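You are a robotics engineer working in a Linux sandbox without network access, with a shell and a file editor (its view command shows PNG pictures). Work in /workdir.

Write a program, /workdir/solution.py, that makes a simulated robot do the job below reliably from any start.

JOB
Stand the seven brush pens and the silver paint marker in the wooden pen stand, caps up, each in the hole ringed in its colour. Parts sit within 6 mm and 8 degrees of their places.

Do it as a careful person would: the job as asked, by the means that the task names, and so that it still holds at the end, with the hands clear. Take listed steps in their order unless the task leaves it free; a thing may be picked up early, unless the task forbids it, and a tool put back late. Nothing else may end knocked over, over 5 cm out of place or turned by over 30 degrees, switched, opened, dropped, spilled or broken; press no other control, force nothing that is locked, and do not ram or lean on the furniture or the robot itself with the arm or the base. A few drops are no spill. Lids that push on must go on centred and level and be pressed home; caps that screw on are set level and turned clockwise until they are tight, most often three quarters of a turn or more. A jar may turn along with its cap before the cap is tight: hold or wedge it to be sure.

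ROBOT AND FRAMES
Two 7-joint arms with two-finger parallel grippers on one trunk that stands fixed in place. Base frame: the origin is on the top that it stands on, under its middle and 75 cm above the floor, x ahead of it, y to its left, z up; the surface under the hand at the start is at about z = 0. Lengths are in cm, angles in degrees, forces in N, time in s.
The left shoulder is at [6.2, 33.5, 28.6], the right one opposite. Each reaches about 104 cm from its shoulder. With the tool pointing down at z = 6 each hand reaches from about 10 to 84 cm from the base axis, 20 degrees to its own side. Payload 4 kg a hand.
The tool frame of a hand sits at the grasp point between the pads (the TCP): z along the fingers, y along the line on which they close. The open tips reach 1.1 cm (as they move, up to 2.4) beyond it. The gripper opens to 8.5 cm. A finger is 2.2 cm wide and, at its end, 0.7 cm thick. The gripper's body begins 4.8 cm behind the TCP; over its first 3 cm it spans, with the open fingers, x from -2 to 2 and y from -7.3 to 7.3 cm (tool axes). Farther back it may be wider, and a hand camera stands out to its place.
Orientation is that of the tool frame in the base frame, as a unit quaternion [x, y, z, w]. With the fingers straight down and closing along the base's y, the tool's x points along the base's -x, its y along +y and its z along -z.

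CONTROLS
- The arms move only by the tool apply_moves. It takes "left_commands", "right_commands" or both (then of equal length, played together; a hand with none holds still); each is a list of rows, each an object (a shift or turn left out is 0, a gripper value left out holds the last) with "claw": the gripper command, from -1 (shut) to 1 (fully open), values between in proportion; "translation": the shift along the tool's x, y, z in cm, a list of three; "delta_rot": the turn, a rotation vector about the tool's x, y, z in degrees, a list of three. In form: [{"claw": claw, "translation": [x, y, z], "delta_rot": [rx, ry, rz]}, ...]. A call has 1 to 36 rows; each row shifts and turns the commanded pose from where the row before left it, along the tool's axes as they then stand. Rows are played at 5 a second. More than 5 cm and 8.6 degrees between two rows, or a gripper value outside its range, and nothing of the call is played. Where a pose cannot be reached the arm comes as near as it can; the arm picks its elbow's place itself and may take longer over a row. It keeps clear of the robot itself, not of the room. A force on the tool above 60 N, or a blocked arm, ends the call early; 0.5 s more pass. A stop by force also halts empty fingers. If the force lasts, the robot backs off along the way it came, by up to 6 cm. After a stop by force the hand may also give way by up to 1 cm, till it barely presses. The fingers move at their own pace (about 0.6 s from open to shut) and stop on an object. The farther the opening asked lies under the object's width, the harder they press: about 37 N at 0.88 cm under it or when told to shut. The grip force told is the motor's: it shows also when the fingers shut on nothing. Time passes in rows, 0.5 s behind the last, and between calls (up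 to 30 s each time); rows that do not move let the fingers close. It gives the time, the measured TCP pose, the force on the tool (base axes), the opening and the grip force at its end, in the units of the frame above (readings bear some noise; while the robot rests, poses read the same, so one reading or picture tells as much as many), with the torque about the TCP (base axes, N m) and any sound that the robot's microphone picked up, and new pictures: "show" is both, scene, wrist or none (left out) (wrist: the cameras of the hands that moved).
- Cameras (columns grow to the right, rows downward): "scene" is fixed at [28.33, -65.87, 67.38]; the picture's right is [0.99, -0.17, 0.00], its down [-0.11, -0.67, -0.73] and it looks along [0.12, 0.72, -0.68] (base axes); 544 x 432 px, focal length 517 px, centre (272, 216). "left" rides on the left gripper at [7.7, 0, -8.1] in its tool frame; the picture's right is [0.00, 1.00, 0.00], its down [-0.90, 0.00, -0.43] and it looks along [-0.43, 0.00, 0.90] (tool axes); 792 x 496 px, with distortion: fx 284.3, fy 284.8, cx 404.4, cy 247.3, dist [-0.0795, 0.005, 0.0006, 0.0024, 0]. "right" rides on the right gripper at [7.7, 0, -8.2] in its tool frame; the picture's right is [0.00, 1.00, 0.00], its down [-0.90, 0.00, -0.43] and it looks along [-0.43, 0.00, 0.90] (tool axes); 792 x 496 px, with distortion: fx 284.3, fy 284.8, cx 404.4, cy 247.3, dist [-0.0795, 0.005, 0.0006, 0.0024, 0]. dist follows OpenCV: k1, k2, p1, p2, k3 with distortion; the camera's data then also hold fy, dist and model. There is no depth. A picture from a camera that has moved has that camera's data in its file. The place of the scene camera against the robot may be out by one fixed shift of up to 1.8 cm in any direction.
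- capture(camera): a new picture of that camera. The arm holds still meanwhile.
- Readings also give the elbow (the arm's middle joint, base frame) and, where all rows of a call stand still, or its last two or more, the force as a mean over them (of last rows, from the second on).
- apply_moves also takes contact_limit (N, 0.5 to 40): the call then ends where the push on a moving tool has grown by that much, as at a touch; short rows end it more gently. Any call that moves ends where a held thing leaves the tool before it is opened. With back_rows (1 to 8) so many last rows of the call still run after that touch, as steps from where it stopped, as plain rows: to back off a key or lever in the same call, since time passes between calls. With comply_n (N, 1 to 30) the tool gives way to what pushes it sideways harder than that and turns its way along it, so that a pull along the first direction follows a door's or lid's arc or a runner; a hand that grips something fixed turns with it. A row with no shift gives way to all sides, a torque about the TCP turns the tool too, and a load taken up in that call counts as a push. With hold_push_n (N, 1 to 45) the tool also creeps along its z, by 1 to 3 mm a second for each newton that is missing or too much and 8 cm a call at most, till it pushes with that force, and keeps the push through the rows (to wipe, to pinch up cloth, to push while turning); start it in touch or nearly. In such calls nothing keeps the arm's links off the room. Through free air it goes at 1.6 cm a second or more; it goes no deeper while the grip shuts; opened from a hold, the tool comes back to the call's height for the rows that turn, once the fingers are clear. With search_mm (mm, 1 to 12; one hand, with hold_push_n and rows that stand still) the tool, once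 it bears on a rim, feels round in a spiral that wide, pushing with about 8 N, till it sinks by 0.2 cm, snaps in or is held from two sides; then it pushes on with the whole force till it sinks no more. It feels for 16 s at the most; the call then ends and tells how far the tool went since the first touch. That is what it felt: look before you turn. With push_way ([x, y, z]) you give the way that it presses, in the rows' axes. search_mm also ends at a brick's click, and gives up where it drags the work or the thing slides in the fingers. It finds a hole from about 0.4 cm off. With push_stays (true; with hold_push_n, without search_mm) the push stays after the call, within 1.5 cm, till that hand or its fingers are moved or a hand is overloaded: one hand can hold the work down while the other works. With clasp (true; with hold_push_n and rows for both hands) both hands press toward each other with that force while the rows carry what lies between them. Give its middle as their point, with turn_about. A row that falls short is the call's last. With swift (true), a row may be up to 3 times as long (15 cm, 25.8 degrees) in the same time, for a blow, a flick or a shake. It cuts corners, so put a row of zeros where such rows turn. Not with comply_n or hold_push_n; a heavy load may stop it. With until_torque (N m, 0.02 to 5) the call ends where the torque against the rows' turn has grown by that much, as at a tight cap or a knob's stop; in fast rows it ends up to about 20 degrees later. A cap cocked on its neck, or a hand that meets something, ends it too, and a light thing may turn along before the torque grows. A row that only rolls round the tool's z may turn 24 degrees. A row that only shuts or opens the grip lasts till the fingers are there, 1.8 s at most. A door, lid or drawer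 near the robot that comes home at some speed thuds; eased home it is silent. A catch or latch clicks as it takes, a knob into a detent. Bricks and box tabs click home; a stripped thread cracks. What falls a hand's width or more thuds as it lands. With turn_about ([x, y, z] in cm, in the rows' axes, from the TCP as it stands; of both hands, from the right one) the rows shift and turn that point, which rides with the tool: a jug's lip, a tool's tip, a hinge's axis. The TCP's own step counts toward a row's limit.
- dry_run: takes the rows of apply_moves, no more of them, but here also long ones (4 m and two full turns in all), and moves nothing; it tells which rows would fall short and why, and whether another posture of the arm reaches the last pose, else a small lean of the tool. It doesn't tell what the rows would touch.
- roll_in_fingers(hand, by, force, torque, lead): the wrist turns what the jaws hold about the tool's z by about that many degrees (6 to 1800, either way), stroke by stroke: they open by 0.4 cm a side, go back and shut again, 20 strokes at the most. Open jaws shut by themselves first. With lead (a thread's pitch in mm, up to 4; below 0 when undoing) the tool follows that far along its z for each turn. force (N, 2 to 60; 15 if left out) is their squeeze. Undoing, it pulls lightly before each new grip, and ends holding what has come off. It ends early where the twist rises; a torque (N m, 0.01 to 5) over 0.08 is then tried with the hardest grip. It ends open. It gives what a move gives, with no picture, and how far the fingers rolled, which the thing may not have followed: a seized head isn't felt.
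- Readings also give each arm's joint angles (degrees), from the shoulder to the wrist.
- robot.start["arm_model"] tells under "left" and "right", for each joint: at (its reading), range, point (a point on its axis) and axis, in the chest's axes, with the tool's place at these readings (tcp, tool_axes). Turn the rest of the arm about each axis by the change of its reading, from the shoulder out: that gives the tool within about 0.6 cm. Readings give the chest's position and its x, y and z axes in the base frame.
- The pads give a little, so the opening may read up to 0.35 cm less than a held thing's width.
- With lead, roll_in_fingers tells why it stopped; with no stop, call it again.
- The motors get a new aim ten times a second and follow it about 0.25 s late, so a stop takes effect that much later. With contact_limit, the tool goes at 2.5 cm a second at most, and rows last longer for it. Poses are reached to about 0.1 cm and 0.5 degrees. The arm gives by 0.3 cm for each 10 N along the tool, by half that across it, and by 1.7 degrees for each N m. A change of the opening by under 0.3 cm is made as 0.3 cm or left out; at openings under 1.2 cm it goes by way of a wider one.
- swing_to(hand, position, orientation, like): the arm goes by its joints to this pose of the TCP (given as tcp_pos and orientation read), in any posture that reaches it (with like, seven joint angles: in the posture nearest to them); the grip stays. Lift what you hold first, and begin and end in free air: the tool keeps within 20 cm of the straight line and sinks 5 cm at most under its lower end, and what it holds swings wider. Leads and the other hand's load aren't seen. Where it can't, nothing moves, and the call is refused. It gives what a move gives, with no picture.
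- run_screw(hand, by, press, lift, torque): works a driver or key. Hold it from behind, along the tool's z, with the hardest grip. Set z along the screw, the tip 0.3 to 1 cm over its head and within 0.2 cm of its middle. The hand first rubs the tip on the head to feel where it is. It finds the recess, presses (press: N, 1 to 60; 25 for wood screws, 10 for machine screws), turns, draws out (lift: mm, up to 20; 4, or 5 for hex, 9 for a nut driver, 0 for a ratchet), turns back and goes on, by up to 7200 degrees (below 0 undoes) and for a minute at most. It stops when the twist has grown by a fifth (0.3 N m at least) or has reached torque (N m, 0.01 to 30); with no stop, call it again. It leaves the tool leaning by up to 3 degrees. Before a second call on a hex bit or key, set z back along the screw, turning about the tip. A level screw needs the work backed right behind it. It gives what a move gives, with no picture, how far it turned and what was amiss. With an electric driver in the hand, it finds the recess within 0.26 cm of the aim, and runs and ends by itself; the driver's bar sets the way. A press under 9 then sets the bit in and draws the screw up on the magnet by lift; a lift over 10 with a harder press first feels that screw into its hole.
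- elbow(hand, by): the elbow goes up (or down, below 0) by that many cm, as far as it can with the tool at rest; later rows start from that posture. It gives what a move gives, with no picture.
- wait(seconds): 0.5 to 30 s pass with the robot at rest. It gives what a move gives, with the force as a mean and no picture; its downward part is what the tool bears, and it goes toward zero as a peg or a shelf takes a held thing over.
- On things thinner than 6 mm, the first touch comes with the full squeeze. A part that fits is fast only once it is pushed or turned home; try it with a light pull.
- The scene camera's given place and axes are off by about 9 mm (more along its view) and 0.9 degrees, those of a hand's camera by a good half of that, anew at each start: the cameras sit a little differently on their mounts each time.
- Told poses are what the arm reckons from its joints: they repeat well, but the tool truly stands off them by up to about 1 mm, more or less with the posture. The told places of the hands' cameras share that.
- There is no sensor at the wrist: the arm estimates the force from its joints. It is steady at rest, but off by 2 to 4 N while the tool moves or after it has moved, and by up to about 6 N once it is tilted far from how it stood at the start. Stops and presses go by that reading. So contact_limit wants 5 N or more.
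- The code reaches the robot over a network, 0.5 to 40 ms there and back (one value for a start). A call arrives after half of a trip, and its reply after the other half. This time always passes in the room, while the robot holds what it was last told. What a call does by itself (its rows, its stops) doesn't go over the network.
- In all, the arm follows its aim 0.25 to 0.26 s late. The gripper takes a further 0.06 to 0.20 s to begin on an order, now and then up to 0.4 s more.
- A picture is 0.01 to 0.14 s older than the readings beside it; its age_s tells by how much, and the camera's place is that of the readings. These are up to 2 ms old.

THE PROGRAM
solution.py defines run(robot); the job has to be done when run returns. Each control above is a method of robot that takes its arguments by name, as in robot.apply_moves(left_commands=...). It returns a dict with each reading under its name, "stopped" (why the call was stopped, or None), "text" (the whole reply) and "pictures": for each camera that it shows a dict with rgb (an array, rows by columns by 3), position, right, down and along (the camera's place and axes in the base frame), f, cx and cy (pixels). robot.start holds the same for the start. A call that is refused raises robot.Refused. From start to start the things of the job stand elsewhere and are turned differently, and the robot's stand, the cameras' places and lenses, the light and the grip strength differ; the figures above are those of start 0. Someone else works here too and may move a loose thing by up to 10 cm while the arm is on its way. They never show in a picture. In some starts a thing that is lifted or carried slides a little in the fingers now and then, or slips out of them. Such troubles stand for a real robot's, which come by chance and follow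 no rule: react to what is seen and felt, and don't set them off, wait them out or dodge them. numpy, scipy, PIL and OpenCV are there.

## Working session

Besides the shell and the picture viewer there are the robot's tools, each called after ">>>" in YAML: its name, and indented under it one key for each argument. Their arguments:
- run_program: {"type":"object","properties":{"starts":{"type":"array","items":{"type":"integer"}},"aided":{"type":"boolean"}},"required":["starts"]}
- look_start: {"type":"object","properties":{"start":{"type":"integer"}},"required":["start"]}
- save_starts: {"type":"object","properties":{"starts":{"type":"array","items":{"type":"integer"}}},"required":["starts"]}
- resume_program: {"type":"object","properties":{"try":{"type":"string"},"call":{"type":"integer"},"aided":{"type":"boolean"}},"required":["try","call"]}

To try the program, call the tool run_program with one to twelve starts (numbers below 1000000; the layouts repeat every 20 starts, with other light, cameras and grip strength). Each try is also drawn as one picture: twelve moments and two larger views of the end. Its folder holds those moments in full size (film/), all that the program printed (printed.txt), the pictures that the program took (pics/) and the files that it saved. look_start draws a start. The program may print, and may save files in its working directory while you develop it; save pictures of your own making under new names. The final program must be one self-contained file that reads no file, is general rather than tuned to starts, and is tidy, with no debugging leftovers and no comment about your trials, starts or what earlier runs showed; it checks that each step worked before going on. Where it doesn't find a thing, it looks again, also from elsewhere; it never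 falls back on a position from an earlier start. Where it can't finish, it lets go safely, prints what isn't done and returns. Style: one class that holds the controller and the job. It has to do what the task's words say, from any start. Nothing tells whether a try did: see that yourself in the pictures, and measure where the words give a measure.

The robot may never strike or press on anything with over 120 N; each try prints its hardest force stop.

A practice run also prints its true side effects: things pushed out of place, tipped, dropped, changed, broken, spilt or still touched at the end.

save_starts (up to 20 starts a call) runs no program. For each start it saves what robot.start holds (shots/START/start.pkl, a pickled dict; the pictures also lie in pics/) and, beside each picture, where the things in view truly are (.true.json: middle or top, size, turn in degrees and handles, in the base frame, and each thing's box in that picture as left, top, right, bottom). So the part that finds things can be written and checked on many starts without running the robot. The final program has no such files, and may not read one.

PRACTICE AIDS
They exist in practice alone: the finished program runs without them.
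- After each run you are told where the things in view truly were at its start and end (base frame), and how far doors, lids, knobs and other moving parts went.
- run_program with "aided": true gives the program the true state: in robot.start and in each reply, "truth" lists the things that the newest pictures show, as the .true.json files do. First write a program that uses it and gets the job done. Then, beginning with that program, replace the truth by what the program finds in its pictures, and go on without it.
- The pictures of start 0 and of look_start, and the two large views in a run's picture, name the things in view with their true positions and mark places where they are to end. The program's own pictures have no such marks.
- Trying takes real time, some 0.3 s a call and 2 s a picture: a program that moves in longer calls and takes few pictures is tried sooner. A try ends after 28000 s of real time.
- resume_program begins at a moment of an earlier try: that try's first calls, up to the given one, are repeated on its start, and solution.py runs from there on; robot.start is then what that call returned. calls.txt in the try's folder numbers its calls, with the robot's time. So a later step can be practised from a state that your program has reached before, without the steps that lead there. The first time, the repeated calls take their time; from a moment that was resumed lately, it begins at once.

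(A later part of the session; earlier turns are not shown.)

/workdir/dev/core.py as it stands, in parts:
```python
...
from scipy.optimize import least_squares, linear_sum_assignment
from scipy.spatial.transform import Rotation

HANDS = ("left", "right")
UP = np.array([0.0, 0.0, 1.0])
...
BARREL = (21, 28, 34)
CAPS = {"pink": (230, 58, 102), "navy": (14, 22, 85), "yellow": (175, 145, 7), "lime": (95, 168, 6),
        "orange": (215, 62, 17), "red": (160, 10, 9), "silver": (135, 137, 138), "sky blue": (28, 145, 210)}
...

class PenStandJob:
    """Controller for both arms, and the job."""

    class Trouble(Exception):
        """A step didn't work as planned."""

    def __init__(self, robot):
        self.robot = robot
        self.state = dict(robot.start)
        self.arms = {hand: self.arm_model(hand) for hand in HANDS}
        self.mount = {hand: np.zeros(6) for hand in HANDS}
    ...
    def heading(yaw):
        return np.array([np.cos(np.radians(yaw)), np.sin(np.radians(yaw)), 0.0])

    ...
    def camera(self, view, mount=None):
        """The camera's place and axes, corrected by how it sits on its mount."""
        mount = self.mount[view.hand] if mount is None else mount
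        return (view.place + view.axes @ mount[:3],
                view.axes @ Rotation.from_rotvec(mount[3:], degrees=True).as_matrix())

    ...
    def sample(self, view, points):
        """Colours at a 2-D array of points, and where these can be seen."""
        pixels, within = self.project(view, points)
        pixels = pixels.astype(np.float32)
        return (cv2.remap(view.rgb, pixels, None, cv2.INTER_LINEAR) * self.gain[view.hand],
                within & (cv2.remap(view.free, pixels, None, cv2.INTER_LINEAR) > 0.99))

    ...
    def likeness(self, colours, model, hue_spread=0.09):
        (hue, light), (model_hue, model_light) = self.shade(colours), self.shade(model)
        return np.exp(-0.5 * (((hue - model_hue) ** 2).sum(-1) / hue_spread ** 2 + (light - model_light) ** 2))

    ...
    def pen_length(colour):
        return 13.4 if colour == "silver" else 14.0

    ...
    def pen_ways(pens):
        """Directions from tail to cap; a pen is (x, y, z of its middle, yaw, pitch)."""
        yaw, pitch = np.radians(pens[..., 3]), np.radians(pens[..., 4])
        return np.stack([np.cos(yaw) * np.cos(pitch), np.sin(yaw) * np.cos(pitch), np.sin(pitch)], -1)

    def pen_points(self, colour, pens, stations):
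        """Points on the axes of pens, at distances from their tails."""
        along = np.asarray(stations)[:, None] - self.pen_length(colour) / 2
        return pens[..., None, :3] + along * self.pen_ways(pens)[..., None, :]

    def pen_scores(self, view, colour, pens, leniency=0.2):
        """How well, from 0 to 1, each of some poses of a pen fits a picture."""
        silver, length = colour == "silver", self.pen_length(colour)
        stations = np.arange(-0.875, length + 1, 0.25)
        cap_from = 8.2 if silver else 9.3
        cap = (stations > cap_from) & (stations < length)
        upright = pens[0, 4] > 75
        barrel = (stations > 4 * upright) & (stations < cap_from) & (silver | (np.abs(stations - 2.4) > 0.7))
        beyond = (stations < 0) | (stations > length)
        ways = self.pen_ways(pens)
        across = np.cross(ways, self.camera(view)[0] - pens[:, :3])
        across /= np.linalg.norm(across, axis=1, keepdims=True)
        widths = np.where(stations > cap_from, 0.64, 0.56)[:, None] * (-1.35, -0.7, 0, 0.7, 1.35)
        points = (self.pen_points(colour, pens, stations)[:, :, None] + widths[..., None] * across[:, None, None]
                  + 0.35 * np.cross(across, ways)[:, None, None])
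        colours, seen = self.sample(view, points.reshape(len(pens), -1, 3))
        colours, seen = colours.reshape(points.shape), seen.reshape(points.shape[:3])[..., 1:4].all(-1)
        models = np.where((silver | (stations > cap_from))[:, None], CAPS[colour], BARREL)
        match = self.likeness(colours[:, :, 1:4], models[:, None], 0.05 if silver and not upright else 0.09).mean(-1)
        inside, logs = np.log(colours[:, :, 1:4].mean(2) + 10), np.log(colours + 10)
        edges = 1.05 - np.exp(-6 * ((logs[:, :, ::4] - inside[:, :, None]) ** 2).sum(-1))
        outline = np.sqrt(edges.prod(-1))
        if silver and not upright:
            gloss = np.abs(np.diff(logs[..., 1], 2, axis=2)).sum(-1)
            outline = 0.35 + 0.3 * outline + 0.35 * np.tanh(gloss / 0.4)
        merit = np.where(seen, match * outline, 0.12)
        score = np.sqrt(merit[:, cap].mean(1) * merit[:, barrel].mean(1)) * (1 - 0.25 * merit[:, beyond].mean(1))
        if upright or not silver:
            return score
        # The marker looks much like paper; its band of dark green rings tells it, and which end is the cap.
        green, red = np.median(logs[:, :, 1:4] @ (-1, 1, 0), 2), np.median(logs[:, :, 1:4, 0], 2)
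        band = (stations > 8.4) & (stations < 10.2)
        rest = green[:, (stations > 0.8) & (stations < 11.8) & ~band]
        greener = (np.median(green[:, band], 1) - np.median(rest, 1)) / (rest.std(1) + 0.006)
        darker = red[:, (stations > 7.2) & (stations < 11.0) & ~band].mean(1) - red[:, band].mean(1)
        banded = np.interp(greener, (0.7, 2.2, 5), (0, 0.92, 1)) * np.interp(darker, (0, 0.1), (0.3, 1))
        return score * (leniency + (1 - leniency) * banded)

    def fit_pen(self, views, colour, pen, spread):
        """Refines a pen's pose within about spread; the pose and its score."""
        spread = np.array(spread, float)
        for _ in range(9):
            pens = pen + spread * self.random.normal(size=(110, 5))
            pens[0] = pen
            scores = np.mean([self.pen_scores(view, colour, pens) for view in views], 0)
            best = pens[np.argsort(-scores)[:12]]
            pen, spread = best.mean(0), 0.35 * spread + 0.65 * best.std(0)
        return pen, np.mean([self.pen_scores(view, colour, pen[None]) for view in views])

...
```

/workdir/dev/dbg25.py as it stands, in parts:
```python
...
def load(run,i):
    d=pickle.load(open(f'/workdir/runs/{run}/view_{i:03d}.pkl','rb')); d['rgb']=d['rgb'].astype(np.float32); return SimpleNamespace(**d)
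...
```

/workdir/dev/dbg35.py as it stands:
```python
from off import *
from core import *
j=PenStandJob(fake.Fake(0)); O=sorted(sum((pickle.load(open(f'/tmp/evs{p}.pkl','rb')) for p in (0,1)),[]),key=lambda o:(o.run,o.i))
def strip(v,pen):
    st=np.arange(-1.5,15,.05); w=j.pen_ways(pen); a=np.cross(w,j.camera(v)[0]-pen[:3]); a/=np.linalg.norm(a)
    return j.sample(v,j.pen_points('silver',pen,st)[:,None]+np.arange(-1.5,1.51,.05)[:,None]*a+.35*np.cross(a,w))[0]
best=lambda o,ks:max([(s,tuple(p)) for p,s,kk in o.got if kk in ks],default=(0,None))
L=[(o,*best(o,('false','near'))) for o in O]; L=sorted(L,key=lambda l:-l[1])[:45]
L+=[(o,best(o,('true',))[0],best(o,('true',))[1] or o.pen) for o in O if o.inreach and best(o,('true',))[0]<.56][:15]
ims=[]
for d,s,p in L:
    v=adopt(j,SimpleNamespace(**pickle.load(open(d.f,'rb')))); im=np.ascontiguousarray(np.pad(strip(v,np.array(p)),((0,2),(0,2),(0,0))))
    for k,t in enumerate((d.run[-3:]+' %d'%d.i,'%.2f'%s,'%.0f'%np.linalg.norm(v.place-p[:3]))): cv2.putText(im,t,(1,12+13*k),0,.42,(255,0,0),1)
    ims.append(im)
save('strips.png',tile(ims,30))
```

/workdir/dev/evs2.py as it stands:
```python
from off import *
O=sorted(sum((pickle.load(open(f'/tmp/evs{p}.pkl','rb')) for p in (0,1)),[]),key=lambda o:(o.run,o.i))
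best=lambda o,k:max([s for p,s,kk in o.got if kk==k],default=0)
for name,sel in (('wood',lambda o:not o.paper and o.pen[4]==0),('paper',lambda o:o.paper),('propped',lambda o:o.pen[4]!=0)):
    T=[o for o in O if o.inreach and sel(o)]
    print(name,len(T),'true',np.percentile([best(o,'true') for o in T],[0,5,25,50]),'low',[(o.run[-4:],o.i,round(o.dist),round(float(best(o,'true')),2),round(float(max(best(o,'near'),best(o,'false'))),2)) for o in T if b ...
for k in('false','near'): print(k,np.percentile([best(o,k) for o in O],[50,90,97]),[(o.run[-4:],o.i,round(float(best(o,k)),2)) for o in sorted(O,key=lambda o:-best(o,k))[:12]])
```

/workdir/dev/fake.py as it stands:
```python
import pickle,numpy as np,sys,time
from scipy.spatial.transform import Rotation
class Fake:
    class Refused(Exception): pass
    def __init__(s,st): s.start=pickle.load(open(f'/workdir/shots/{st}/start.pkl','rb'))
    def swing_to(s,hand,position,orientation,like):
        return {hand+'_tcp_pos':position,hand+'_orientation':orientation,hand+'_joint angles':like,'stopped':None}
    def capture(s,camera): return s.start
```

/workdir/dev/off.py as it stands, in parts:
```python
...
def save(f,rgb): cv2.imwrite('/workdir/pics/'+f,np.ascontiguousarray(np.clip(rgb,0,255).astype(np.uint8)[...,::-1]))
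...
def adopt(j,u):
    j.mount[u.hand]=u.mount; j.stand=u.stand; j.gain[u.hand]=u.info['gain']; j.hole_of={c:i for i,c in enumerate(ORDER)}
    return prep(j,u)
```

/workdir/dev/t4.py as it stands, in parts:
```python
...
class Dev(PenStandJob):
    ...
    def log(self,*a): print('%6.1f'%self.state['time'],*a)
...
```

```bash
cd /workdir/dev; export OMP_NUM_THREADS=1 OPENBLAS_NUM_THREADS=1; python - <<'E'
s=open('core.py').read()
a=s.index("    def pen_scores("); b=s.index("    def fit_pen(")
new='''    def pen_scores(self, view, colour, pens, leniency=0.2):
        """How well, from 0 to 1, each of some poses of a pen fits a picture.

        A lying marker that lacks its finer marks keeps the share leniency of its score."""
        silver, length = colour == "silver", self.pen_length(colour)
        stations = np.arange(-0.875, length + 1, 0.25)
        cap_from = 8.2 if silver else 9.3
        cap = (stations > cap_from) & (stations < length)
        upright = pens[0, 4] > 75
        barrel = (stations > 4 * upright) & (stations < cap_from) & (silver | (np.abs(stations - 2.4) > 0.7))
        beyond = (stations < 0) | (stations > length)
        ways = self.pen_ways(pens)
        across = np.cross(ways, self.camera(view)[0] - pens[:, :3])
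        across /= np.linalg.norm(across, axis=1, keepdims=True)
        widths = np.where(stations > cap_from, 0.64, 0.56)[:, None] * (-1.35, -0.7, 0, 0.7, 1.35)
        points = (self.pen_points(colour, pens, stations)[:, :, None] + widths[..., None] * across[:, None, None]
                  + 0.35 * np.cross(across, ways)[:, None, None])
        colours, seen = self.sample(view, points.reshape(len(pens), -1, 3))
        colours, seen = colours.reshape(points.shape), seen.reshape(points.shape[:3])[..., 1:4].all(-1)
        models = np.where((silver | (stations > cap_from))[:, None], CAPS[colour], BARREL)
        match = self.likeness(colours[:, :, 1:4], models[:, None], 0.05 if silver and not upright else 0.09).mean(-1)
        inside, logs = np.log(colours[:, :, 1:4].mean(2) + 10), np.log(colours + 10)
        edges = 1.05 - np.exp(-6 * ((logs[:, :, ::4] - inside[:, :, None]) ** 2).sum(-1))
        outline, marks = np.sqrt(edges.prod(-1)), 1
        if silver and not upright:
            gloss, marks = self.marker_marks(stations, logs)
            outline = 0.25 + 0.3 * outline + 0.45 * gloss
        merit = np.where(seen, match * outline, 0.12)
        score = np.sqrt(merit[:, cap].mean(1) * merit[:, barrel].mean(1)) * (1 - 0.25 * merit[:, beyond].mean(1))
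        return score * (leniency + (1 - leniency) * marks)

    @staticmethod
    def marker_marks(stations, logs):
        """Tells the marker from paper, and its cap from its tail, in strips of logarithmic colours.

        Gives the gloss at each station and the chance of an even barrel, then green rings, then a darker cap."""
        def mean(values, start, end):
            return values[:, (stations > start) & (stations < end)].mean(1)

        steps = np.abs(np.diff(logs[..., 1], axis=2))
        gloss = np.tanh(np.minimum(steps[..., :2].sum(-1), steps[..., 2:].sum(-1)) / 0.15)
        inner = logs[:, :, 1:4].mean(2)
        light, green = inner.mean(-1), inner @ (-0.5, 1, -0.5)
        rings, barrel = mean(green, 8.4, 10.2), mean(light, 1, 8)
        cues = ((rings - mean(green, 10.4, 13.2), (0, 0.028), W0),
                (rings - np.maximum(mean(green, 7.1, 8.2), mean(green, 10.4, 11.5)), (0, 0.012), W1),
                (mean(np.ptp(inner - inner[:, 8:36].mean(1, keepdims=True), axis=-1), 8.4, 10.2), (0.1, 0.25), W2),
                (mean(light, 7.1, 8.2) - mean(light, 8.4, 10.2), (0, 0.2), W3),
                (barrel - mean(light, 10.4, 13.2), (0.1, 0.3), W4),
                (mean(np.abs(light - barrel[:, None]), 1, 8), (0.05, 0.16), W5),
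                (mean(gloss, 1, 13.2), (0.6, 0.85), W6))
        if TRAIN: return np.stack([np.interp(value, span, (0, 1)) for value, span, weight in cues], 1)
        return gloss, expit(sum(np.interp(value, span, (0, weight)) for value, span, weight in cues) + W7)

'''
s=s[:a]+new+s[b:]
s=s.replace("from scipy.spatial.transform import Rotation\n","from scipy.spatial.transform import Rotation\nfrom scipy.special import expit\n")
s=s.replace("\n\nclass PenStandJob:","\nTRAIN=False\nW0,W1,W2,W3,W4,W5,W6,W7=np.load('/tmp/w.npy')\n\nclass PenStandJob:")
open('core.py','w').write(s)
import numpy as np; np.save('/tmp/w.npy',np.zeros(8))
E
cat > fith.py <<'E'
from off import *
import core
from scipy.optimize import minimize
core.TRAIN=True; rows=pickle.load(open('/tmp/mf.pkl','rb')); st=np.arange(-0.875,14.4,0.25)
C=np.array([r.c for r in rows]); lab=np.array([r.lab for r in rows]); y=lab==1; pap=np.array([r.paper for r in rows])&y
X=core.PenStandJob.marker_marks(st,np.log(C+10)); X=np.column_stack([X,np.ones(len(X))]); s=2*y-1; w8=np.where(y,2+2*pap,1.)
def f(w):
    m=s*(X@w); return (w8*np.logaddexp(0,-m)).sum()+.15*(w[:-1]**2).sum(), -X.T@(w8*s/(1+np.exp(m)))+.3*np.append(w[:-1],0)
r=minimize(f,np.zeros(X.shape[1]),jac=True,method='L-BFGS-B'); w=(r.x*2).round()/2; m=X@w; np.save('/tmp/w.npy',w)
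print(round(r.fun,1),w,'true',np.percentile(m[y],[0,2,10,50]),'paper',m[pap].min().round(1),'flip',np.percentile(m[lab==-1],[98,100]),'false',np.percentile(m[lab==0],[99,100]))
E
for k in 1 2 3; do python fith.py; (python evs.py 0 & python evs.py 1; wait); python evs2.py; python mkf.py add; done; python fith.py
```

```text
63.0 [  4.    3.5  -3.5   1.    3.5  -7.    4.5 -10. ] true [-3.08  0.56  2.06  5.38] paper 0.5 flip [-1.39  1.89] false [-1.58  0.97]
wood 112 true [0.   0.68 0.73 0.79] low [('t421', 93, 44, 0.66, 0.67), ('t421', 141, 30, 0.0, 0.56)]
paper 30 true [0.   0.51 0.58 0.7 ] low [('t409', 58, 38, 0.54, 0.31), ('t409', 62, 42, 0.48, 0.32), ('t409', 175, 42, 0.0, 0.52)]
propped 13 true [0.58 0.64 0.69 0.74] low []
false [0.4  0.52 0.57] [('t421', 108, 0.65), ('t420', 61, 0.64), ('art8', 47, 0.61), ('rt13', 19, 0.6), ('t421', 33, 0.6), ('art8', 12, 0.6), ('t421', 75, 0.59), ('t421', 99, 0.58), ('t421', 32, 0.57), ('t421', 76, 0.57), ('t413', 31, 0.57), ('2350', 35, 0.57)]
near [0.   0.54 0.64] [('t421', 113, 0.72), ('t106', 33, 0.72), ('t421', 75, 0.72), ('t106', 32, 0.7), ('t421', 68, 0.69), ('t421', 66, 0.68), ('t421', 93, 0.67), ('t421', 122, 0.65), ('t421', 114, 0.65), ('t421', 74, 0.64), ('t421', 108, 0.64), ('t421', 101, 0.64)]
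Counter({0: 2207, 1: 198, -1: 198})
262.8 [  5.5   3.5  -3.5   5.   -1.5  -5.5   5.5 -15. ] true [-6.05 -2.56  0.03  3.  ] paper -2.1 flip [-1.16  1.15] false [0.41 3.05]
wood 112 true [0.   0.66 0.7  0.76] low [('t421', 141, 30, 0.0, 0.3)]
paper 30 true [0.29 0.37 0.53 0.67] low [('t409', 19, 38, 0.54, 0.11), ('t409', 23, 42, 0.53, 0.13), ('t409', 30, 53, 0.31, 0.13), ('t409', 32, 38, 0.52, 0.11), ('t409', 56, 53, 0.29, 0.14), ('t409', 58, 38, 0.52, 0.11), ('t409', 62, 42, 0.44, 0.13), ('t409', 171, 38, 0.53, 0.11), ('t409', 175, 42, 0.48, 0.13)]
propped 13 true [0.54 0.61 0.67 0.72] low []
false [0.13 0.2  0.39] [('art8', 47, 0.55), ('1906', 11, 0.51), ('t401', 99, 0.5), ('t421', 31, 0.44), ('art8', 51, 0.43), ('t400', 30, 0.42), ('t421', 25, 0.41), ('t421', 99, 0.41), ('t421', 75, 0.4), ('t421', 113, 0.4), ('t421', 119, 0.39), ('t413', 74, 0.39)]
near [0.   0.35 0.58] [('t421', 66, 0.68), ('t421', 113, 0.66), ('t421', 93, 0.66), ('t421', 106, 0.66), ('t421', 75, 0.65), ('t421', 114, 0.63), ('t421', 107, 0.63), ('t421', 92, 0.62), ('t421', 32, 0.59), ('t421', 126, 0.58), ('1906', 10, 0.58), ('t421', 74, 0.58)]
Counter({0: 3299, 1: 198, -1: 198})
353.0 [  5.    3.5  -3.5   3.5   0.5  -6.5   4.5 -14. ] true [-6.44 -3.17 -0.53  2.67] paper -2.7 flip [-3.39 -0.13] false [0.67 2.22]
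wood 112 true [0.   0.64 0.7  0.76] low [('t421', 141, 30, 0.0, 0.14)]
paper 30 true [0.14 0.26 0.43 0.66] low [('t409', 19, 38, 0.44, 0.11), ('t409', 23, 42, 0.44, 0.13), ('t409', 30, 53, 0.26, 0.13), ('t409', 32, 38, 0.42, 0.1), ('t409', 36, 42, 0.41, 0.13), ('t409', 56, 53, 0.14, 0.14), ('t409', 58, 38, 0.27, 0.11), ('t409', 62, 42, 0.29, 0.13), ('t409', 171, 38, 0.26, 0.11), ('t409', 175, 42, 0.36, 0.13)]
propped 13 true [0.54 0.61 0.66 0.71] low []
false [0.13 0.15 0.32] [('art8', 47, 0.55), ('t401', 99, 0.42), ('art8', 51, 0.39), ('t421', 75, 0.38), ('t401', 69, 0.36), ('t421', 108, 0.35), ('t409', 31, 0.34), ('t421', 113, 0.34), ('art8', 46, 0.33), ('t421', 99, 0.32), ('t413', 74, 0.32), ('t314', 35, 0.3)]
near [0.   0.19 0.48] [('t421', 75, 0.64), ('t421', 93, 0.59), ('t421', 32, 0.58), ('t421', 114, 0.56), ('t421', 66, 0.56), ('t421', 113, 0.52), ('t421', 92, 0.51), ('t421', 33, 0.5), ('t421', 74, 0.5), ('t421', 68, 0.49), ('t421', 106, 0.48), ('t421', 147, 0.45)]
Counter({0: 4391, 1: 198, -1: 198})
409.7 [  4.5   3.5  -3.5   3.5   0.   -7.    4.5 -13.5] true [-7.15 -3.58 -0.95  2.32] paper -3.3 flip [-3.54 -0.65] false [0.64 2.2 ]
```

```bash
cd /workdir/dev; export OMP_NUM_THREADS=1 OPENBLAS_NUM_THREADS=1; python - <<'E'
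s=open('core.py').read()
s=s.replace("\nTRAIN=False\nW0,W1,W2,W3,W4,W5,W6,W7=np.load('/tmp/w.npy')\n","\n")
a=s.index("    @staticmethod\n    def marker_marks("); b=s.index("    def fit_pen(")
new='''    @staticmethod
    def marker_marks(stations, logs):
        """Tells the marker from paper, and its cap from its tail, in strips of logarithmic colours.

        Gives the gloss at each station, and the chance that an even barrel ends in faint dark green rings."""
        def mean(values, start, end):
            return values[:, (stations > start) & (stations < end)].mean(1)

        steps = np.abs(np.diff(logs[..., 1], axis=2))
        gloss = np.tanh(np.minimum(steps[..., :2].sum(-1), steps[..., 2:].sum(-1)) / 0.15)
        inner = logs[:, :, 1:4].mean(2)
        light, green = inner.mean(-1), inner @ (-0.5, 1, -0.5)
        rings, unlike_barrel = mean(green, 8.4, 10.2), inner - mean(inner, 1, 8)[:, None]
        # Each cue is a measure, the span over which it comes to count, and its weight.
        cues = ((rings - mean(green, 10.4, 13.2), (0, 0.028), 5),
                (rings - np.maximum(mean(green, 7.1, 8.2), mean(green, 10.4, 11.5)), (0, 0.012), 3.5),
                (mean(light, 7.1, 8.2) - mean(light, 8.4, 10.2), (0, 0.2), 4),
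                (mean(gloss, 1, 13.2), (0.6, 0.85), 4.5),
                (mean(np.ptp(unlike_barrel, axis=-1), 8.4, 10.2), (0.1, 0.25), -3.5),
                (mean(np.abs(unlike_barrel.mean(-1)), 1, 8), (0.05, 0.16), -6.5))
        return gloss, expit(sum(np.interp(value, span, (0, weight)) for value, span, weight in cues) - 13.5)

'''
s=s[:a]+new+s[b:]
open('core.py','w').write(s)
E
(python evs.py 0 & python evs.py 1; wait); cat >> evs2.py <<'E'
from core import PenStandJob as J
for name,sel in (('wood',lambda o:not o.paper and o.pen[4]==0),('paper',lambda o:o.paper)):
    E=[]
    for o in O:
        if o.inreach and sel(o) and best(o,'true')>0:
            p=max([(s,tuple(p)) for p,s,k in o.got if k=='true'])[1]; x=np.array(p)-o.pen; E.append([x[:3]@J.heading(o.pen[3]),x[:3]@J.heading(o.pen[3]+90),(x[3]+180)%360-180])
    print(name,'err',np.mean(E,0),np.std(E,0),np.abs(E).max(0))
E
python evs2.py; sed -i 's/\[:45\]/[:22]/; s/\[:15\]/[:8]/' dbg35.py; python dbg35.py
cat > evp.py <<'E'
from off import *
from core import *
j=PenStandJob(fake.Fake(0)); D=pickle.load(open('/tmp/sv.pkl','rb')); E=[]
for d in D:
    if d.tag=='pick' and d.c=='silver' and d.kind=='lying' and d.dist<22:
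        v=adopt(j,SimpleNamespace(**pickle.load(open(d.f,'rb'))))
        p,s=j.fit_pen([v],'silver',d.pen+(.2,.1,0,1,0),(.4,.4,0,2.5,0)); fl=j.fit_pen([v],'silver',d.pen+(0,0,0,180,0),(.4,.4,0,2.5,0))[1]; x=p-d.pen
        E.append([s,fl,x[:3]@j.heading(d.pen[3]),x[:3]@j.heading(d.pen[3]+90),(x[3]+180)%360-180])
E=np.array(E); print(len(E),E.mean(0),E.std(0),E.min(0),E.max(0))
E
python evp.py
```

```text
wood 112 true [0.   0.66 0.71 0.77] low [('t421', 141, 30, 0.0, 0.22)]
paper 30 true [0.14 0.34 0.49 0.68] low [('t409', 19, 38, 0.49, 0.11), ('t409', 23, 42, 0.51, 0.13), ('t409', 30, 53, 0.31, 0.13), ('t409', 32, 38, 0.44, 0.1), ('t409', 36, 42, 0.49, 0.13), ('t409', 56, 53, 0.14, 0.14), ('t409', 58, 38, 0.46, 0.11), ('t409', 62, 42, 0.38, 0.13), ('t409', 171, 38, 0.45, 0.11), ('t409', 175, 42, 0.44, 0.13)]
propped 13 true [0.55 0.62 0.67 0.73] low []
false [0.13 0.22 0.37] [('art8', 47, 0.56), ('t401', 99, 0.48), ('t421', 32, 0.43), ('art8', 51, 0.41), ('t421', 75, 0.41), ('t401', 69, 0.39), ('t421', 108, 0.39), ('t421', 113, 0.38), ('t421', 119, 0.37), ('t413', 74, 0.37), ('t421', 99, 0.36), ('t409', 31, 0.36)]
near [0.   0.27 0.51] [('t421', 75, 0.66), ('t421', 93, 0.63), ('t421', 32, 0.61), ('t421', 113, 0.61), ('t421', 66, 0.6), ('t421', 114, 0.58), ('t421', 92, 0.56), ('t421', 68, 0.56), ('t421', 74, 0.56), ('t421', 33, 0.54), ('t421', 107, 0.51), ('t421', 106, 0.5)]
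wood err [-0.15  0.03  0.19] [0.16 0.11 0.94] [0.86 0.39 5.7 ]
paper err [-0.1  -0.14  0.7 ] [0.27 0.28 3.45] [1.06 0.78 8.45]
39 [ 0.82  0.25 -0.14 -0.    0.6 ] [0.04 0.11 0.1  0.08 0.43] [ 0.68  0.15 -0.41 -0.18 -0.67] [0.89 0.54 0.22 0.19 1.61]
```

View /workdir/pics/strips.png

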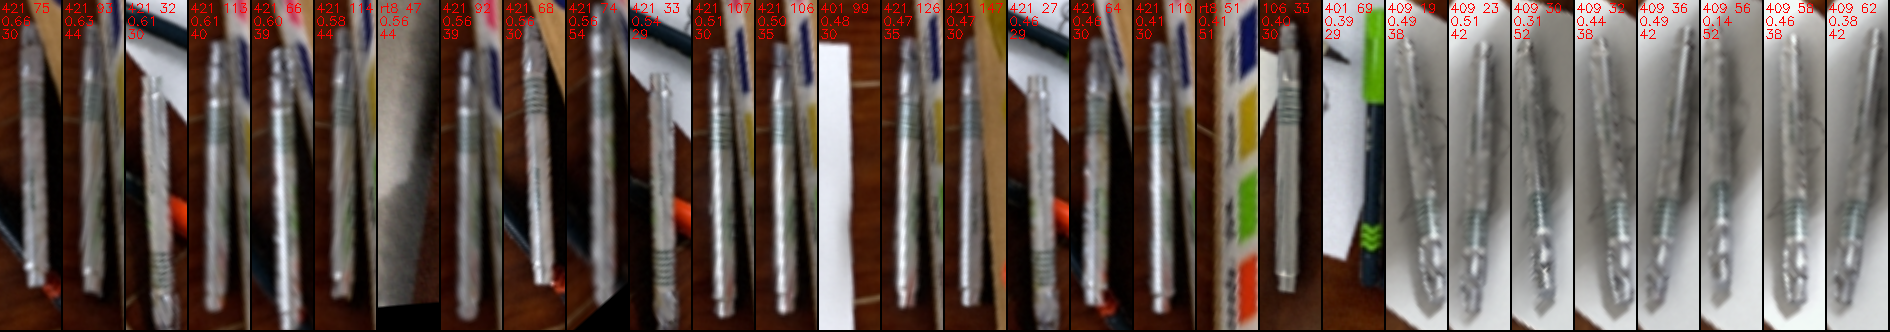

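```bash
cd /workdir; ls; ls dev; wc -l dev/core.py; sed -n 1,330p dev/core.py
```

```text
dev
mont.py
pics
runs
shots
solution.py
start0
base.py
cam.py
core.py
core_v1.py
core_v2.py
core_v3.py
dbg1.py
dbg10.py
dbg11.py
dbg12.py
dbg13.py
dbg2.py
dbg20.py
dbg21.py
dbg22.py
dbg23.py
dbg24.py
dbg25.py
dbg26.py
dbg27.py
dbg3.py
dbg30.py
dbg31.py
dbg32.py
dbg33.py
dbg34.py
dbg35.py
dbg4.py
dbg5.py
dbg6.py
dbg7.py
dbg8.py
dbg9.py
evc.py
evg.py
evg2.py
evp.py
evs.py
evs2.py
evu.py
fake.py
fitf.py
fitg.py
fith.py
kin.py
mkf.py
mkg.py
mks.py
off.py
plan20.py
reach.py
rings.py
show.py
summ.py
t1.py
t2.py
t3.py
t4.py
t5.py
1049 dev/core.py
"""Stands the seven brush pens and the paint marker, caps up, in their holes of the pen stand."""
from itertools import product
from types import SimpleNamespace

import cv2
import numpy as np
from scipy import ndimage
from scipy.optimize import least_squares, linear_sum_assignment
from scipy.spatial.transform import Rotation
from scipy.special import expit

HANDS = ("left", "right")
UP = np.array([0.0, 0.0, 1.0])
HOLE_PITCH = 4.0
HOLE_PLACES = (np.arange(8) - 3.5) * HOLE_PITCH
STAND_TOP = 4.2
RING_RADIUS = 1.3
PEN_HEIGHT = 15.2
TRAVEL_WIDTH = 2.2
PEN_RADIUS = 0.58
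STRIP_STEP = 0.02
PICK_WIDTH = 1.8
LIFT = 6.0
HOVER = 2.3
TRIES = 8
PARKING = {"left": (20, 29, 42), "right": (17, -44, 42)}
# Where to look for a lost pen: ahead and to the left of the stand's middle.
SEARCH_POINTS = ((-11, 0), (-11, -24), (-11, 24), (5, -12), (5, 12), (-26, -14), (-26, 14), (-9, -46), (-9, 46))
ENTRY_YAWS = np.arange(-30, 31, 15)
# Where to try the tail next, ahead and to the left of the hole's reckoned middle, when it meets the rim.
PECKS = ((0, 0), (0, 0), (0.25, 0), (-0.25, 0), (0, 0.25), (0, -0.25), (0.5, 0), (-0.5, 0),
         *product((0.3, -0.3), repeat=2), (0.75, 0), (-0.75, 0))

# Colours as they look once the camera is balanced on the stand's wood.
WOOD = (168, 127, 78)
BARREL = (21, 28, 34)
CAPS = {"pink": (230, 58, 102), "navy": (14, 22, 85), "yellow": (175, 145, 7), "lime": (95, 168, 6),
        "orange": (215, 62, 17), "red": (160, 10, 9), "silver": (135, 137, 138), "sky blue": (28, 145, 210)}

# Balls (x, y, z, radius) in the tool frame that cover the hand; the first four are the fingers.
HAND_BALLS = np.array(
    [(0, y, 1.2, 1.3) for y in (-1.3, 1.3)] + [(0, y, -0.7, 1.5) for y in (-1.5, 1.5)]
    + [(0, side * y, z, 1.7) for side in (-1, 1) for y, z in ((3.1, -3), (4.2, -5), (5.2, -7))]
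    + [(0, 0, -3.6, 2.6), (0, 0, -7, 3.2), (0, 0, -11.5, 4.2), (0, 0, -15.5, 4.2), (0, 0, -20, 4.3),
       (0, 0, -25, 4.8), (-4.2, 0, -9.4, 2.3), (-4.2, 0, -11.2, 2.3), (8.3, 0, -10.2, 2.4)]
    + [(5.8, y, -15.6, 3.0) for y in (-2.6, 0, 2.6)])
# Boxes (low corner, high corner) to keep out of: the robot's mast, in the base frame, and the desk's
# furnishings, in the stand's frame (x away from the robot, y along the stand to the left).
MAST_BOXES = np.array([[(-8, -5, 0), (11.5, 5, 14)], [(-25, -3, 0), (6, 3, 120)]], float)
DESK_BOXES = np.array([
    [(-2.3, -16.5, 0), (2.3, 16.5, STAND_TOP)],  # the stand
    [(4, -36, 0), (20, 0, 3.5)],  # paint dishes
    [(1, 21.5, 0), (20, 60, 10)],  # pen pot
    [(-5, 35, 0), (20, 70, 7)],  # timer
    [(2, -90, 0), (20, -35, 22)],  # glass and bottle
    [(-24, 45, 28), (20, 90, 47)],  # lamp
    [(17, -200, 0), (60, 200, 200)],  # wall
], float)


class PenStandJob:
    """Controller for both arms, and the job."""

    class Trouble(Exception):
        """A step didn't work as planned."""

    def __init__(self, robot):
        self.robot = robot
        self.state = dict(robot.start)
        self.arms = {hand: self.arm_model(hand) for hand in HANDS}
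        self.mount = {hand: np.zeros(6) for hand in HANDS}
        self.gain = {hand: np.ones(3, np.float32) for hand in HANDS}
        self.rest = {hand: self.joints(hand) for hand in HANDS}
        self.active = None
        self.stand = None
        self.stand_views = []
        self.hole_of = {}
        self.standing = set()
        self.barred = set()
        self.pens = {}
        self.doubtful = set()
        self.refound = set()
        self.free_spots = []
        self.load = None
        self.random = np.random.default_rng(0)

    # ------------------------------------------------------------------ geometry

    @staticmethod
    def heading(yaw):
        return np.array([np.cos(np.radians(yaw)), np.sin(np.radians(yaw)), 0.0])

    @staticmethod
    def tool_axes(yaw, lean):
        """Fingers down with the camera behind them as seen along yaw; lean > 0 points them backward."""
        return Rotation.from_euler("ZY", [yaw, lean + 180], degrees=True).as_matrix()

    def holes(self, stand=None):
        """The holes' middles at the stand's top, from right to left; a stand is (x, y, z, yaw)."""
        stand = self.stand if stand is None else stand
        return stand[:3] + HOLE_PLACES[:, None] * self.heading(stand[3] + 90)

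    # ------------------------------------------------------------------ kinematics and clearance

    def arm_model(self, hand):
        """The arm's joint axes and tool in the base frame, with all joints at zero."""
        model = self.state["arm_model"][hand]
        chest, origin = np.array(self.state["chest axes"]), np.array(self.state["chest position"])
        axes = np.array(model["axis"]) @ chest
        arm = SimpleNamespace(
            points=np.array(model["point"]) @ chest + origin,
            axes=axes / np.linalg.norm(axes, axis=1, keepdims=True),
            tcp=np.array(model["tcp"]) @ chest + origin,
            tool=Rotation.from_matrix((np.array(model["tool_axes"]) @ chest).T).as_matrix(),
            limits=np.array(model["range"]))
        arm.tcp, arm.tool, arm.points, arm.axes = (
            part[0] for part in self.forward(arm, -np.array(model["at"])))
        return arm

    @staticmethod
    def forward(arm, joints):
        """Tool places, tool axes, joint points and joint axes for rows of joint angles."""
        joints = np.radians(np.atleast_2d(joints))
        turn, shift = np.tile(np.eye(3), (len(joints), 1, 1)), np.zeros((len(joints), 3))
        points, axes = [], []
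        for angles, point, axis in zip(joints.T, arm.points, arm.axes):
            points.append(turn @ point + shift)
            axes.append(turn @ axis)
            turn = turn @ Rotation.from_rotvec(angles[:, None] * axis).as_matrix()
            shift = points[-1] - turn @ point
        return turn @ arm.tcp + shift, turn @ arm.tool, np.stack(points, 1), np.stack(axes, 1)

    def inverse(self, arm, places, axes, swivels, flips):
        """Elbow-up joint angles for rows of tool poses, third joints and wrist branches, and which are good."""
        shoulder, elbow, wrist = arm.points[[1, 3, 5]]
        goal = places + axes @ (arm.tool.T @ (wrist - arm.tcp))
        upper, fore = np.linalg.norm(elbow - shoulder), np.linalg.norm(wrist - elbow)
        x, y, z = (goal - shoulder).T
        span = np.clip(np.sqrt(x * x + y * y + z * z), upper - fore + 1, upper + fore - 0.1)
        joints = np.zeros((len(goal), 7))
        joints[:, 0] = np.arctan2(y, x) * np.sign(arm.axes[0, 2])
        joints[:, 1] = np.arctan2(np.hypot(x, y), z) - np.arccos(
            (upper ** 2 + span ** 2 - fore ** 2) / (2 * upper * span))
        joints[:, 3] = np.pi - np.arccos((upper ** 2 + fore ** 2 - span ** 2) / (2 * upper * fore))
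        joints = np.degrees(joints)
        joints[:, 2] = swivels
        free = [0, 1, 3]
        for _ in range(10):
            _, tool, points, spins = self.forward(arm, joints)
            miss = goal - points[:, 5]
            slope = np.cross(spins[:, free], points[:, 5:6] - points[:, free])
            step = np.linalg.solve(slope @ slope.swapaxes(1, 2) + np.eye(3), slope @ miss[..., None])
            joints[:, free] += np.degrees(step[..., 0]).clip(-20, 20)
        rest = Rotation.from_matrix(arm.tool @ tool.swapaxes(1, 2) @ axes @ arm.tool.T)
        angles = rest.as_euler("ZYZ", degrees=True)
        angles = np.where(flips[:, None], angles * (1, -1, 1) + (180, 0, 180), angles)
        joints[:, 4:] = angles * np.sign([arm.axes[4, 2], arm.axes[5, 1], arm.axes[6, 2]])
        joints = (joints + 180) % 360 - 180
        within = np.all((joints > arm.limits[:, 0] + 6) & (joints < arm.limits[:, 1] - 6), axis=1)
        return joints, within & (np.linalg.norm(miss, axis=1) < 0.05)

    def arm_balls(self, hand, joints, load=None):
        """Middles and radii of balls that cover the hand, its load and the arm, for rows of joint angles."""
        place, axes, points, _ = self.forward(self.arms[hand], joints)
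        balls = HAND_BALLS if load is None else np.vstack([HAND_BALLS, load])
        middles = [place[:, None] + balls[:, :3] @ axes.swapaxes(1, 2)]
        radii = [balls[:, 3]]
        for start, end, sizes in ((5, 3, [6.8, 5.5, 5, 5, 5.5]), (3, 1, [8, 6, 6, 6, 6, 7])):
            share = np.arange(len(sizes))[:, None] / len(sizes)
            middles.append(points[:, [start]] + share * (points[:, [end]] - points[:, [start]]))
            radii.append(sizes)
        return np.concatenate(middles, 1), np.concatenate(radii)

    @staticmethod
    def box_distance(points, boxes):
        outside = np.maximum(boxes[:, 0] - points[..., None, :], points[..., None, :] - boxes[:, 1])
        return (np.linalg.norm(outside.clip(0), axis=-1) + outside.max(-1).clip(None, 0)).min(-1)

    def clearance(self, hand, joints, load=None, fingers=True):
        """Least room in cm between the arm and all else, for rows of joint angles."""
        middles, radii = self.arm_balls(hand, joints, load)
        if not fingers:
            middles, radii = middles[:, 4:], radii[4:]
        room = np.minimum(middles[..., 2] - 1.3, self.box_distance(middles, MAST_BOXES) - 1)
        if self.stand is not None:
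            frame = np.array([self.heading(self.stand[3]), self.heading(self.stand[3] + 90), UP])
            pens = [[(-0.7, HOLE_PLACES[i] - 0.7, 0), (0.7, HOLE_PLACES[i] + 0.7, PEN_HEIGHT)]
                    for i in map(self.hole_of.get, self.barred)]
            boxes = np.concatenate([DESK_BOXES, np.reshape(pens, (-1, 2, 3))])
            room = np.minimum(room, self.box_distance((middles - self.stand[:3] * (1, 1, 0)) @ frame.T, boxes))
        other = HANDS[1 - HANDS.index(hand)]
        others, other_radii = self.arm_balls(other, self.rest[other])
        apart = np.sqrt(np.abs((middles ** 2).sum(-1)[..., None] + (others[0] ** 2).sum(-1)
                               - 2 * middles @ others[0].T))
        room = np.minimum(room, (apart - other_radii).min(-1) - 2)
        for name, count in ((other, None), (hand, -7)):
            column = self.arms[name].points[0]
            box = np.array([[(*(column[:2] - 5), 0), (*(column[:2] + 5), 33)]])
            room[:, :count] = np.minimum(room[:, :count], self.box_distance(middles[:, :count], box) - 2)
        return (room - radii).min(1)

    def postures(self, hand, strokes, load=None, margin=1.0, fingers=True):
        """Clear postures for strokes (equally long lists of poses): joint angles, which stroke, strain."""
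        which, swivels, flips = np.array(list(product(range(len(strokes)), range(-45, 46, 15), (0, 1)))).T
        stages, good = [], True
        for poses in zip(*strokes):
            places, axes = (np.array(part, float)[which] for part in zip(*poses))
            joints, reached = self.inverse(self.arms[hand], places, axes, swivels, flips > 0)
            good = good & reached & (self.clearance(hand, joints, load, fingers) > margin)
            stages.append(joints)
        joints = np.stack(stages, 1)
        good &= np.ptp(joints, axis=1).max(1) < 45
        size = np.abs(joints[good])
        near_limit = (size - (150, 90, 60, 122, 140, 92, 140)).clip(0) @ (3, 5, 3, 10, 5, 5, 5)
        near_line = ((12, 25, 25) - size[..., [1, 3, 5]]).clip(0) @ (3, 8, 6)
        return joints[good], which[good], (near_limit + near_line + 0.6 * size[..., 2]).max(1)

    @staticmethod
    def effort(start, end):
        step = np.abs(end - start)
        return 0.5 * step.max(-1) + 0.2 * step.sum(-1)

    def shortfall(self, hand, ways, load):
        """How much room each way, a chain of postures, lacks where it is tightest."""
        share = np.linspace(0, 1, 18)[:, None]
        paths = (ways[:, :-1, None] + share * np.diff(ways, axis=1)[:, :, None]).reshape(len(ways), -1, 7)
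        room = self.clearance(hand, paths.reshape(-1, 7), load).reshape(len(ways), -1)
        need = 2.5
        for end in (0, -1):
            away = np.abs(paths - paths[:, [end]]).max(-1)
            need = np.minimum(need, room[:, [end]] - 0.3 + 0.06 * away)
        return (need - room).max(1).clip(0)

    def route(self, hand, goal, load=None):
        """A chain of postures that leads clear of all things to goal; empty if none is found."""
        start, limits = self.joints(hand), self.arms[hand].limits
        if not self.shortfall(hand, np.array([[start, goal]]), load)[0]:
            return [goal]
        for stops, spread in product((1, 2, 3), (15, 40)):
            middle = np.linspace(start, goal, stops + 2)
            spread = np.pad(np.full((stops, 7), float(spread)), ((1, 1), (0, 0)))
            for turn in range(8):
                ways = middle + spread * self.random.normal(size=(60, *middle.shape))
                ways[:, 1:-1] = ways[:, 1:-1].clip(limits[:, 0] + 8, limits[:, 1] - 8)
                lack = self.shortfall(hand, ways, load)
                order = np.argsort(self.effort(ways[:, :-1], ways[:, 1:]).sum(1) + 60 * lack + 40 * (lack > 0))
                if turn >= 2 and not lack[order[0]]:
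                    return list(ways[order[0], 1:])
                middle, spread = ways[order[:8]].mean(0), 0.3 * spread + 0.8 * ways[order[:8]].std(0)
        return []

    # ------------------------------------------------------------------ motion

    def pose(self, hand):
        return (np.array(self.state[f"{hand}_tcp_pos"], float),
                Rotation.from_quat(self.state[f"{hand}_orientation"]).as_matrix())

    def joints(self, hand):
        return np.array(self.state[f"{hand}_joint angles"], float)

    def swing(self, hand, goal, load=None):
        """Takes the arm by its joints to a posture; a leg that is refused is made in halves."""
        for _ in range(3):
            ahead = self.route(hand, goal, load)
            while ahead:
                place, axes, _, _ = self.forward(self.arms[hand], ahead[0])
                try:
                    self.state.update(self.robot.swing_to(
                        hand=hand, position=place[0].tolist(), like=ahead[0].tolist(),
                        orientation=Rotation.from_matrix(axes[0]).as_quat().tolist()))
                except self.robot.Refused:
                    if np.abs(ahead[0] - self.joints(hand)).max() < 8 or len(ahead) > 8:
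                        break
                    ahead.insert(0, (ahead[0] + self.joints(hand)) / 2)
                    continue
                if self.state["stopped"]:
                    raise self.Trouble(f"the {hand} arm was stopped: {self.state['stopped']}")
                ahead.pop(0)
                if not ahead:
                    return
        raise self.Trouble(f"no clear way for the {hand} arm")

    def swing_to_any(self, hand, poses, load=None, margin=2.0):
        """Takes the tool to the handiest of some poses."""
        joints, _, strain = self.postures(hand, [[pose] for pose in poses], load, margin)
        if not len(joints):
            raise self.Trouble(f"no clear posture for the {hand} arm")
        joints = joints[:, 0]
        self.swing(hand, joints[np.argmin(strain + self.effort(self.joints(hand), joints))], load)

    def move(self, hand, place, axes=None, step=2.5, **options):
        """Takes the tool in a straight line to a pose; tells whether it was stopped on the way."""
        start, start_axes = self.pose(hand)
        turn = Rotation.from_matrix(start_axes.T @ (start_axes if axes is None else axes)).as_rotvec()
        count = int(np.clip(np.ceil(max(np.linalg.norm(place - start) / step,
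                                        np.degrees(np.linalg.norm(turn)) / 5)), 1, 36))
        rows = [{"translation": Rotation.from_rotvec(-turn * i / count).apply(
                     start_axes.T @ (place - start) / count).tolist(),
                 "delta_rot": (np.degrees(turn) / count).tolist()} for i in range(count)]
        self.state.update(self.robot.apply_moves(**{f"{hand}_commands": rows}, **options))
        return bool(self.state["stopped"])

    def grip(self, hand, width):
        """Drives the fingers to an opening in cm and tells the opening that they reach."""
        self.state.update(self.robot.apply_moves(**{f"{hand}_commands": [{"claw": width / 4.26 - 1}]}))
        return self.state[f"{hand}_width"]

    def park(self, hand):
        """Takes an arm high up to its own side."""
        self.swing_to_any(hand, [(PARKING[hand], self.tool_axes(yaw, 0)) for yaw in range(-90, 91, 45)])
        self.rest[hand] = self.joints(hand)

    def use(self, hand):
        """Makes way for an arm: only one is out at a time."""
        if self.active not in (None, hand):
            self.park(self.active)
        self.active = hand

    # ------------------------------------------------------------------ pictures

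    def view_of(self, hand, picture):
        """A hand camera's picture with its lens, its told pose and the part that the hand doesn't hide."""
        view = SimpleNamespace(
            hand=hand, rgb=np.asarray(picture["rgb"], np.float32), tool=self.pose(hand),
            place=np.array(picture["position"], float),
            axes=np.array([picture["right"], picture["down"], picture["along"]], float).T,
            focus=np.array([picture["f"], picture.get("fy", picture["f"])]),
            middle=np.array([picture["cx"], picture["cy"]]),
            dist=np.array(picture.get("dist", np.zeros(5)), float))
        half = self.state[f"{hand}_width"] / 2
```

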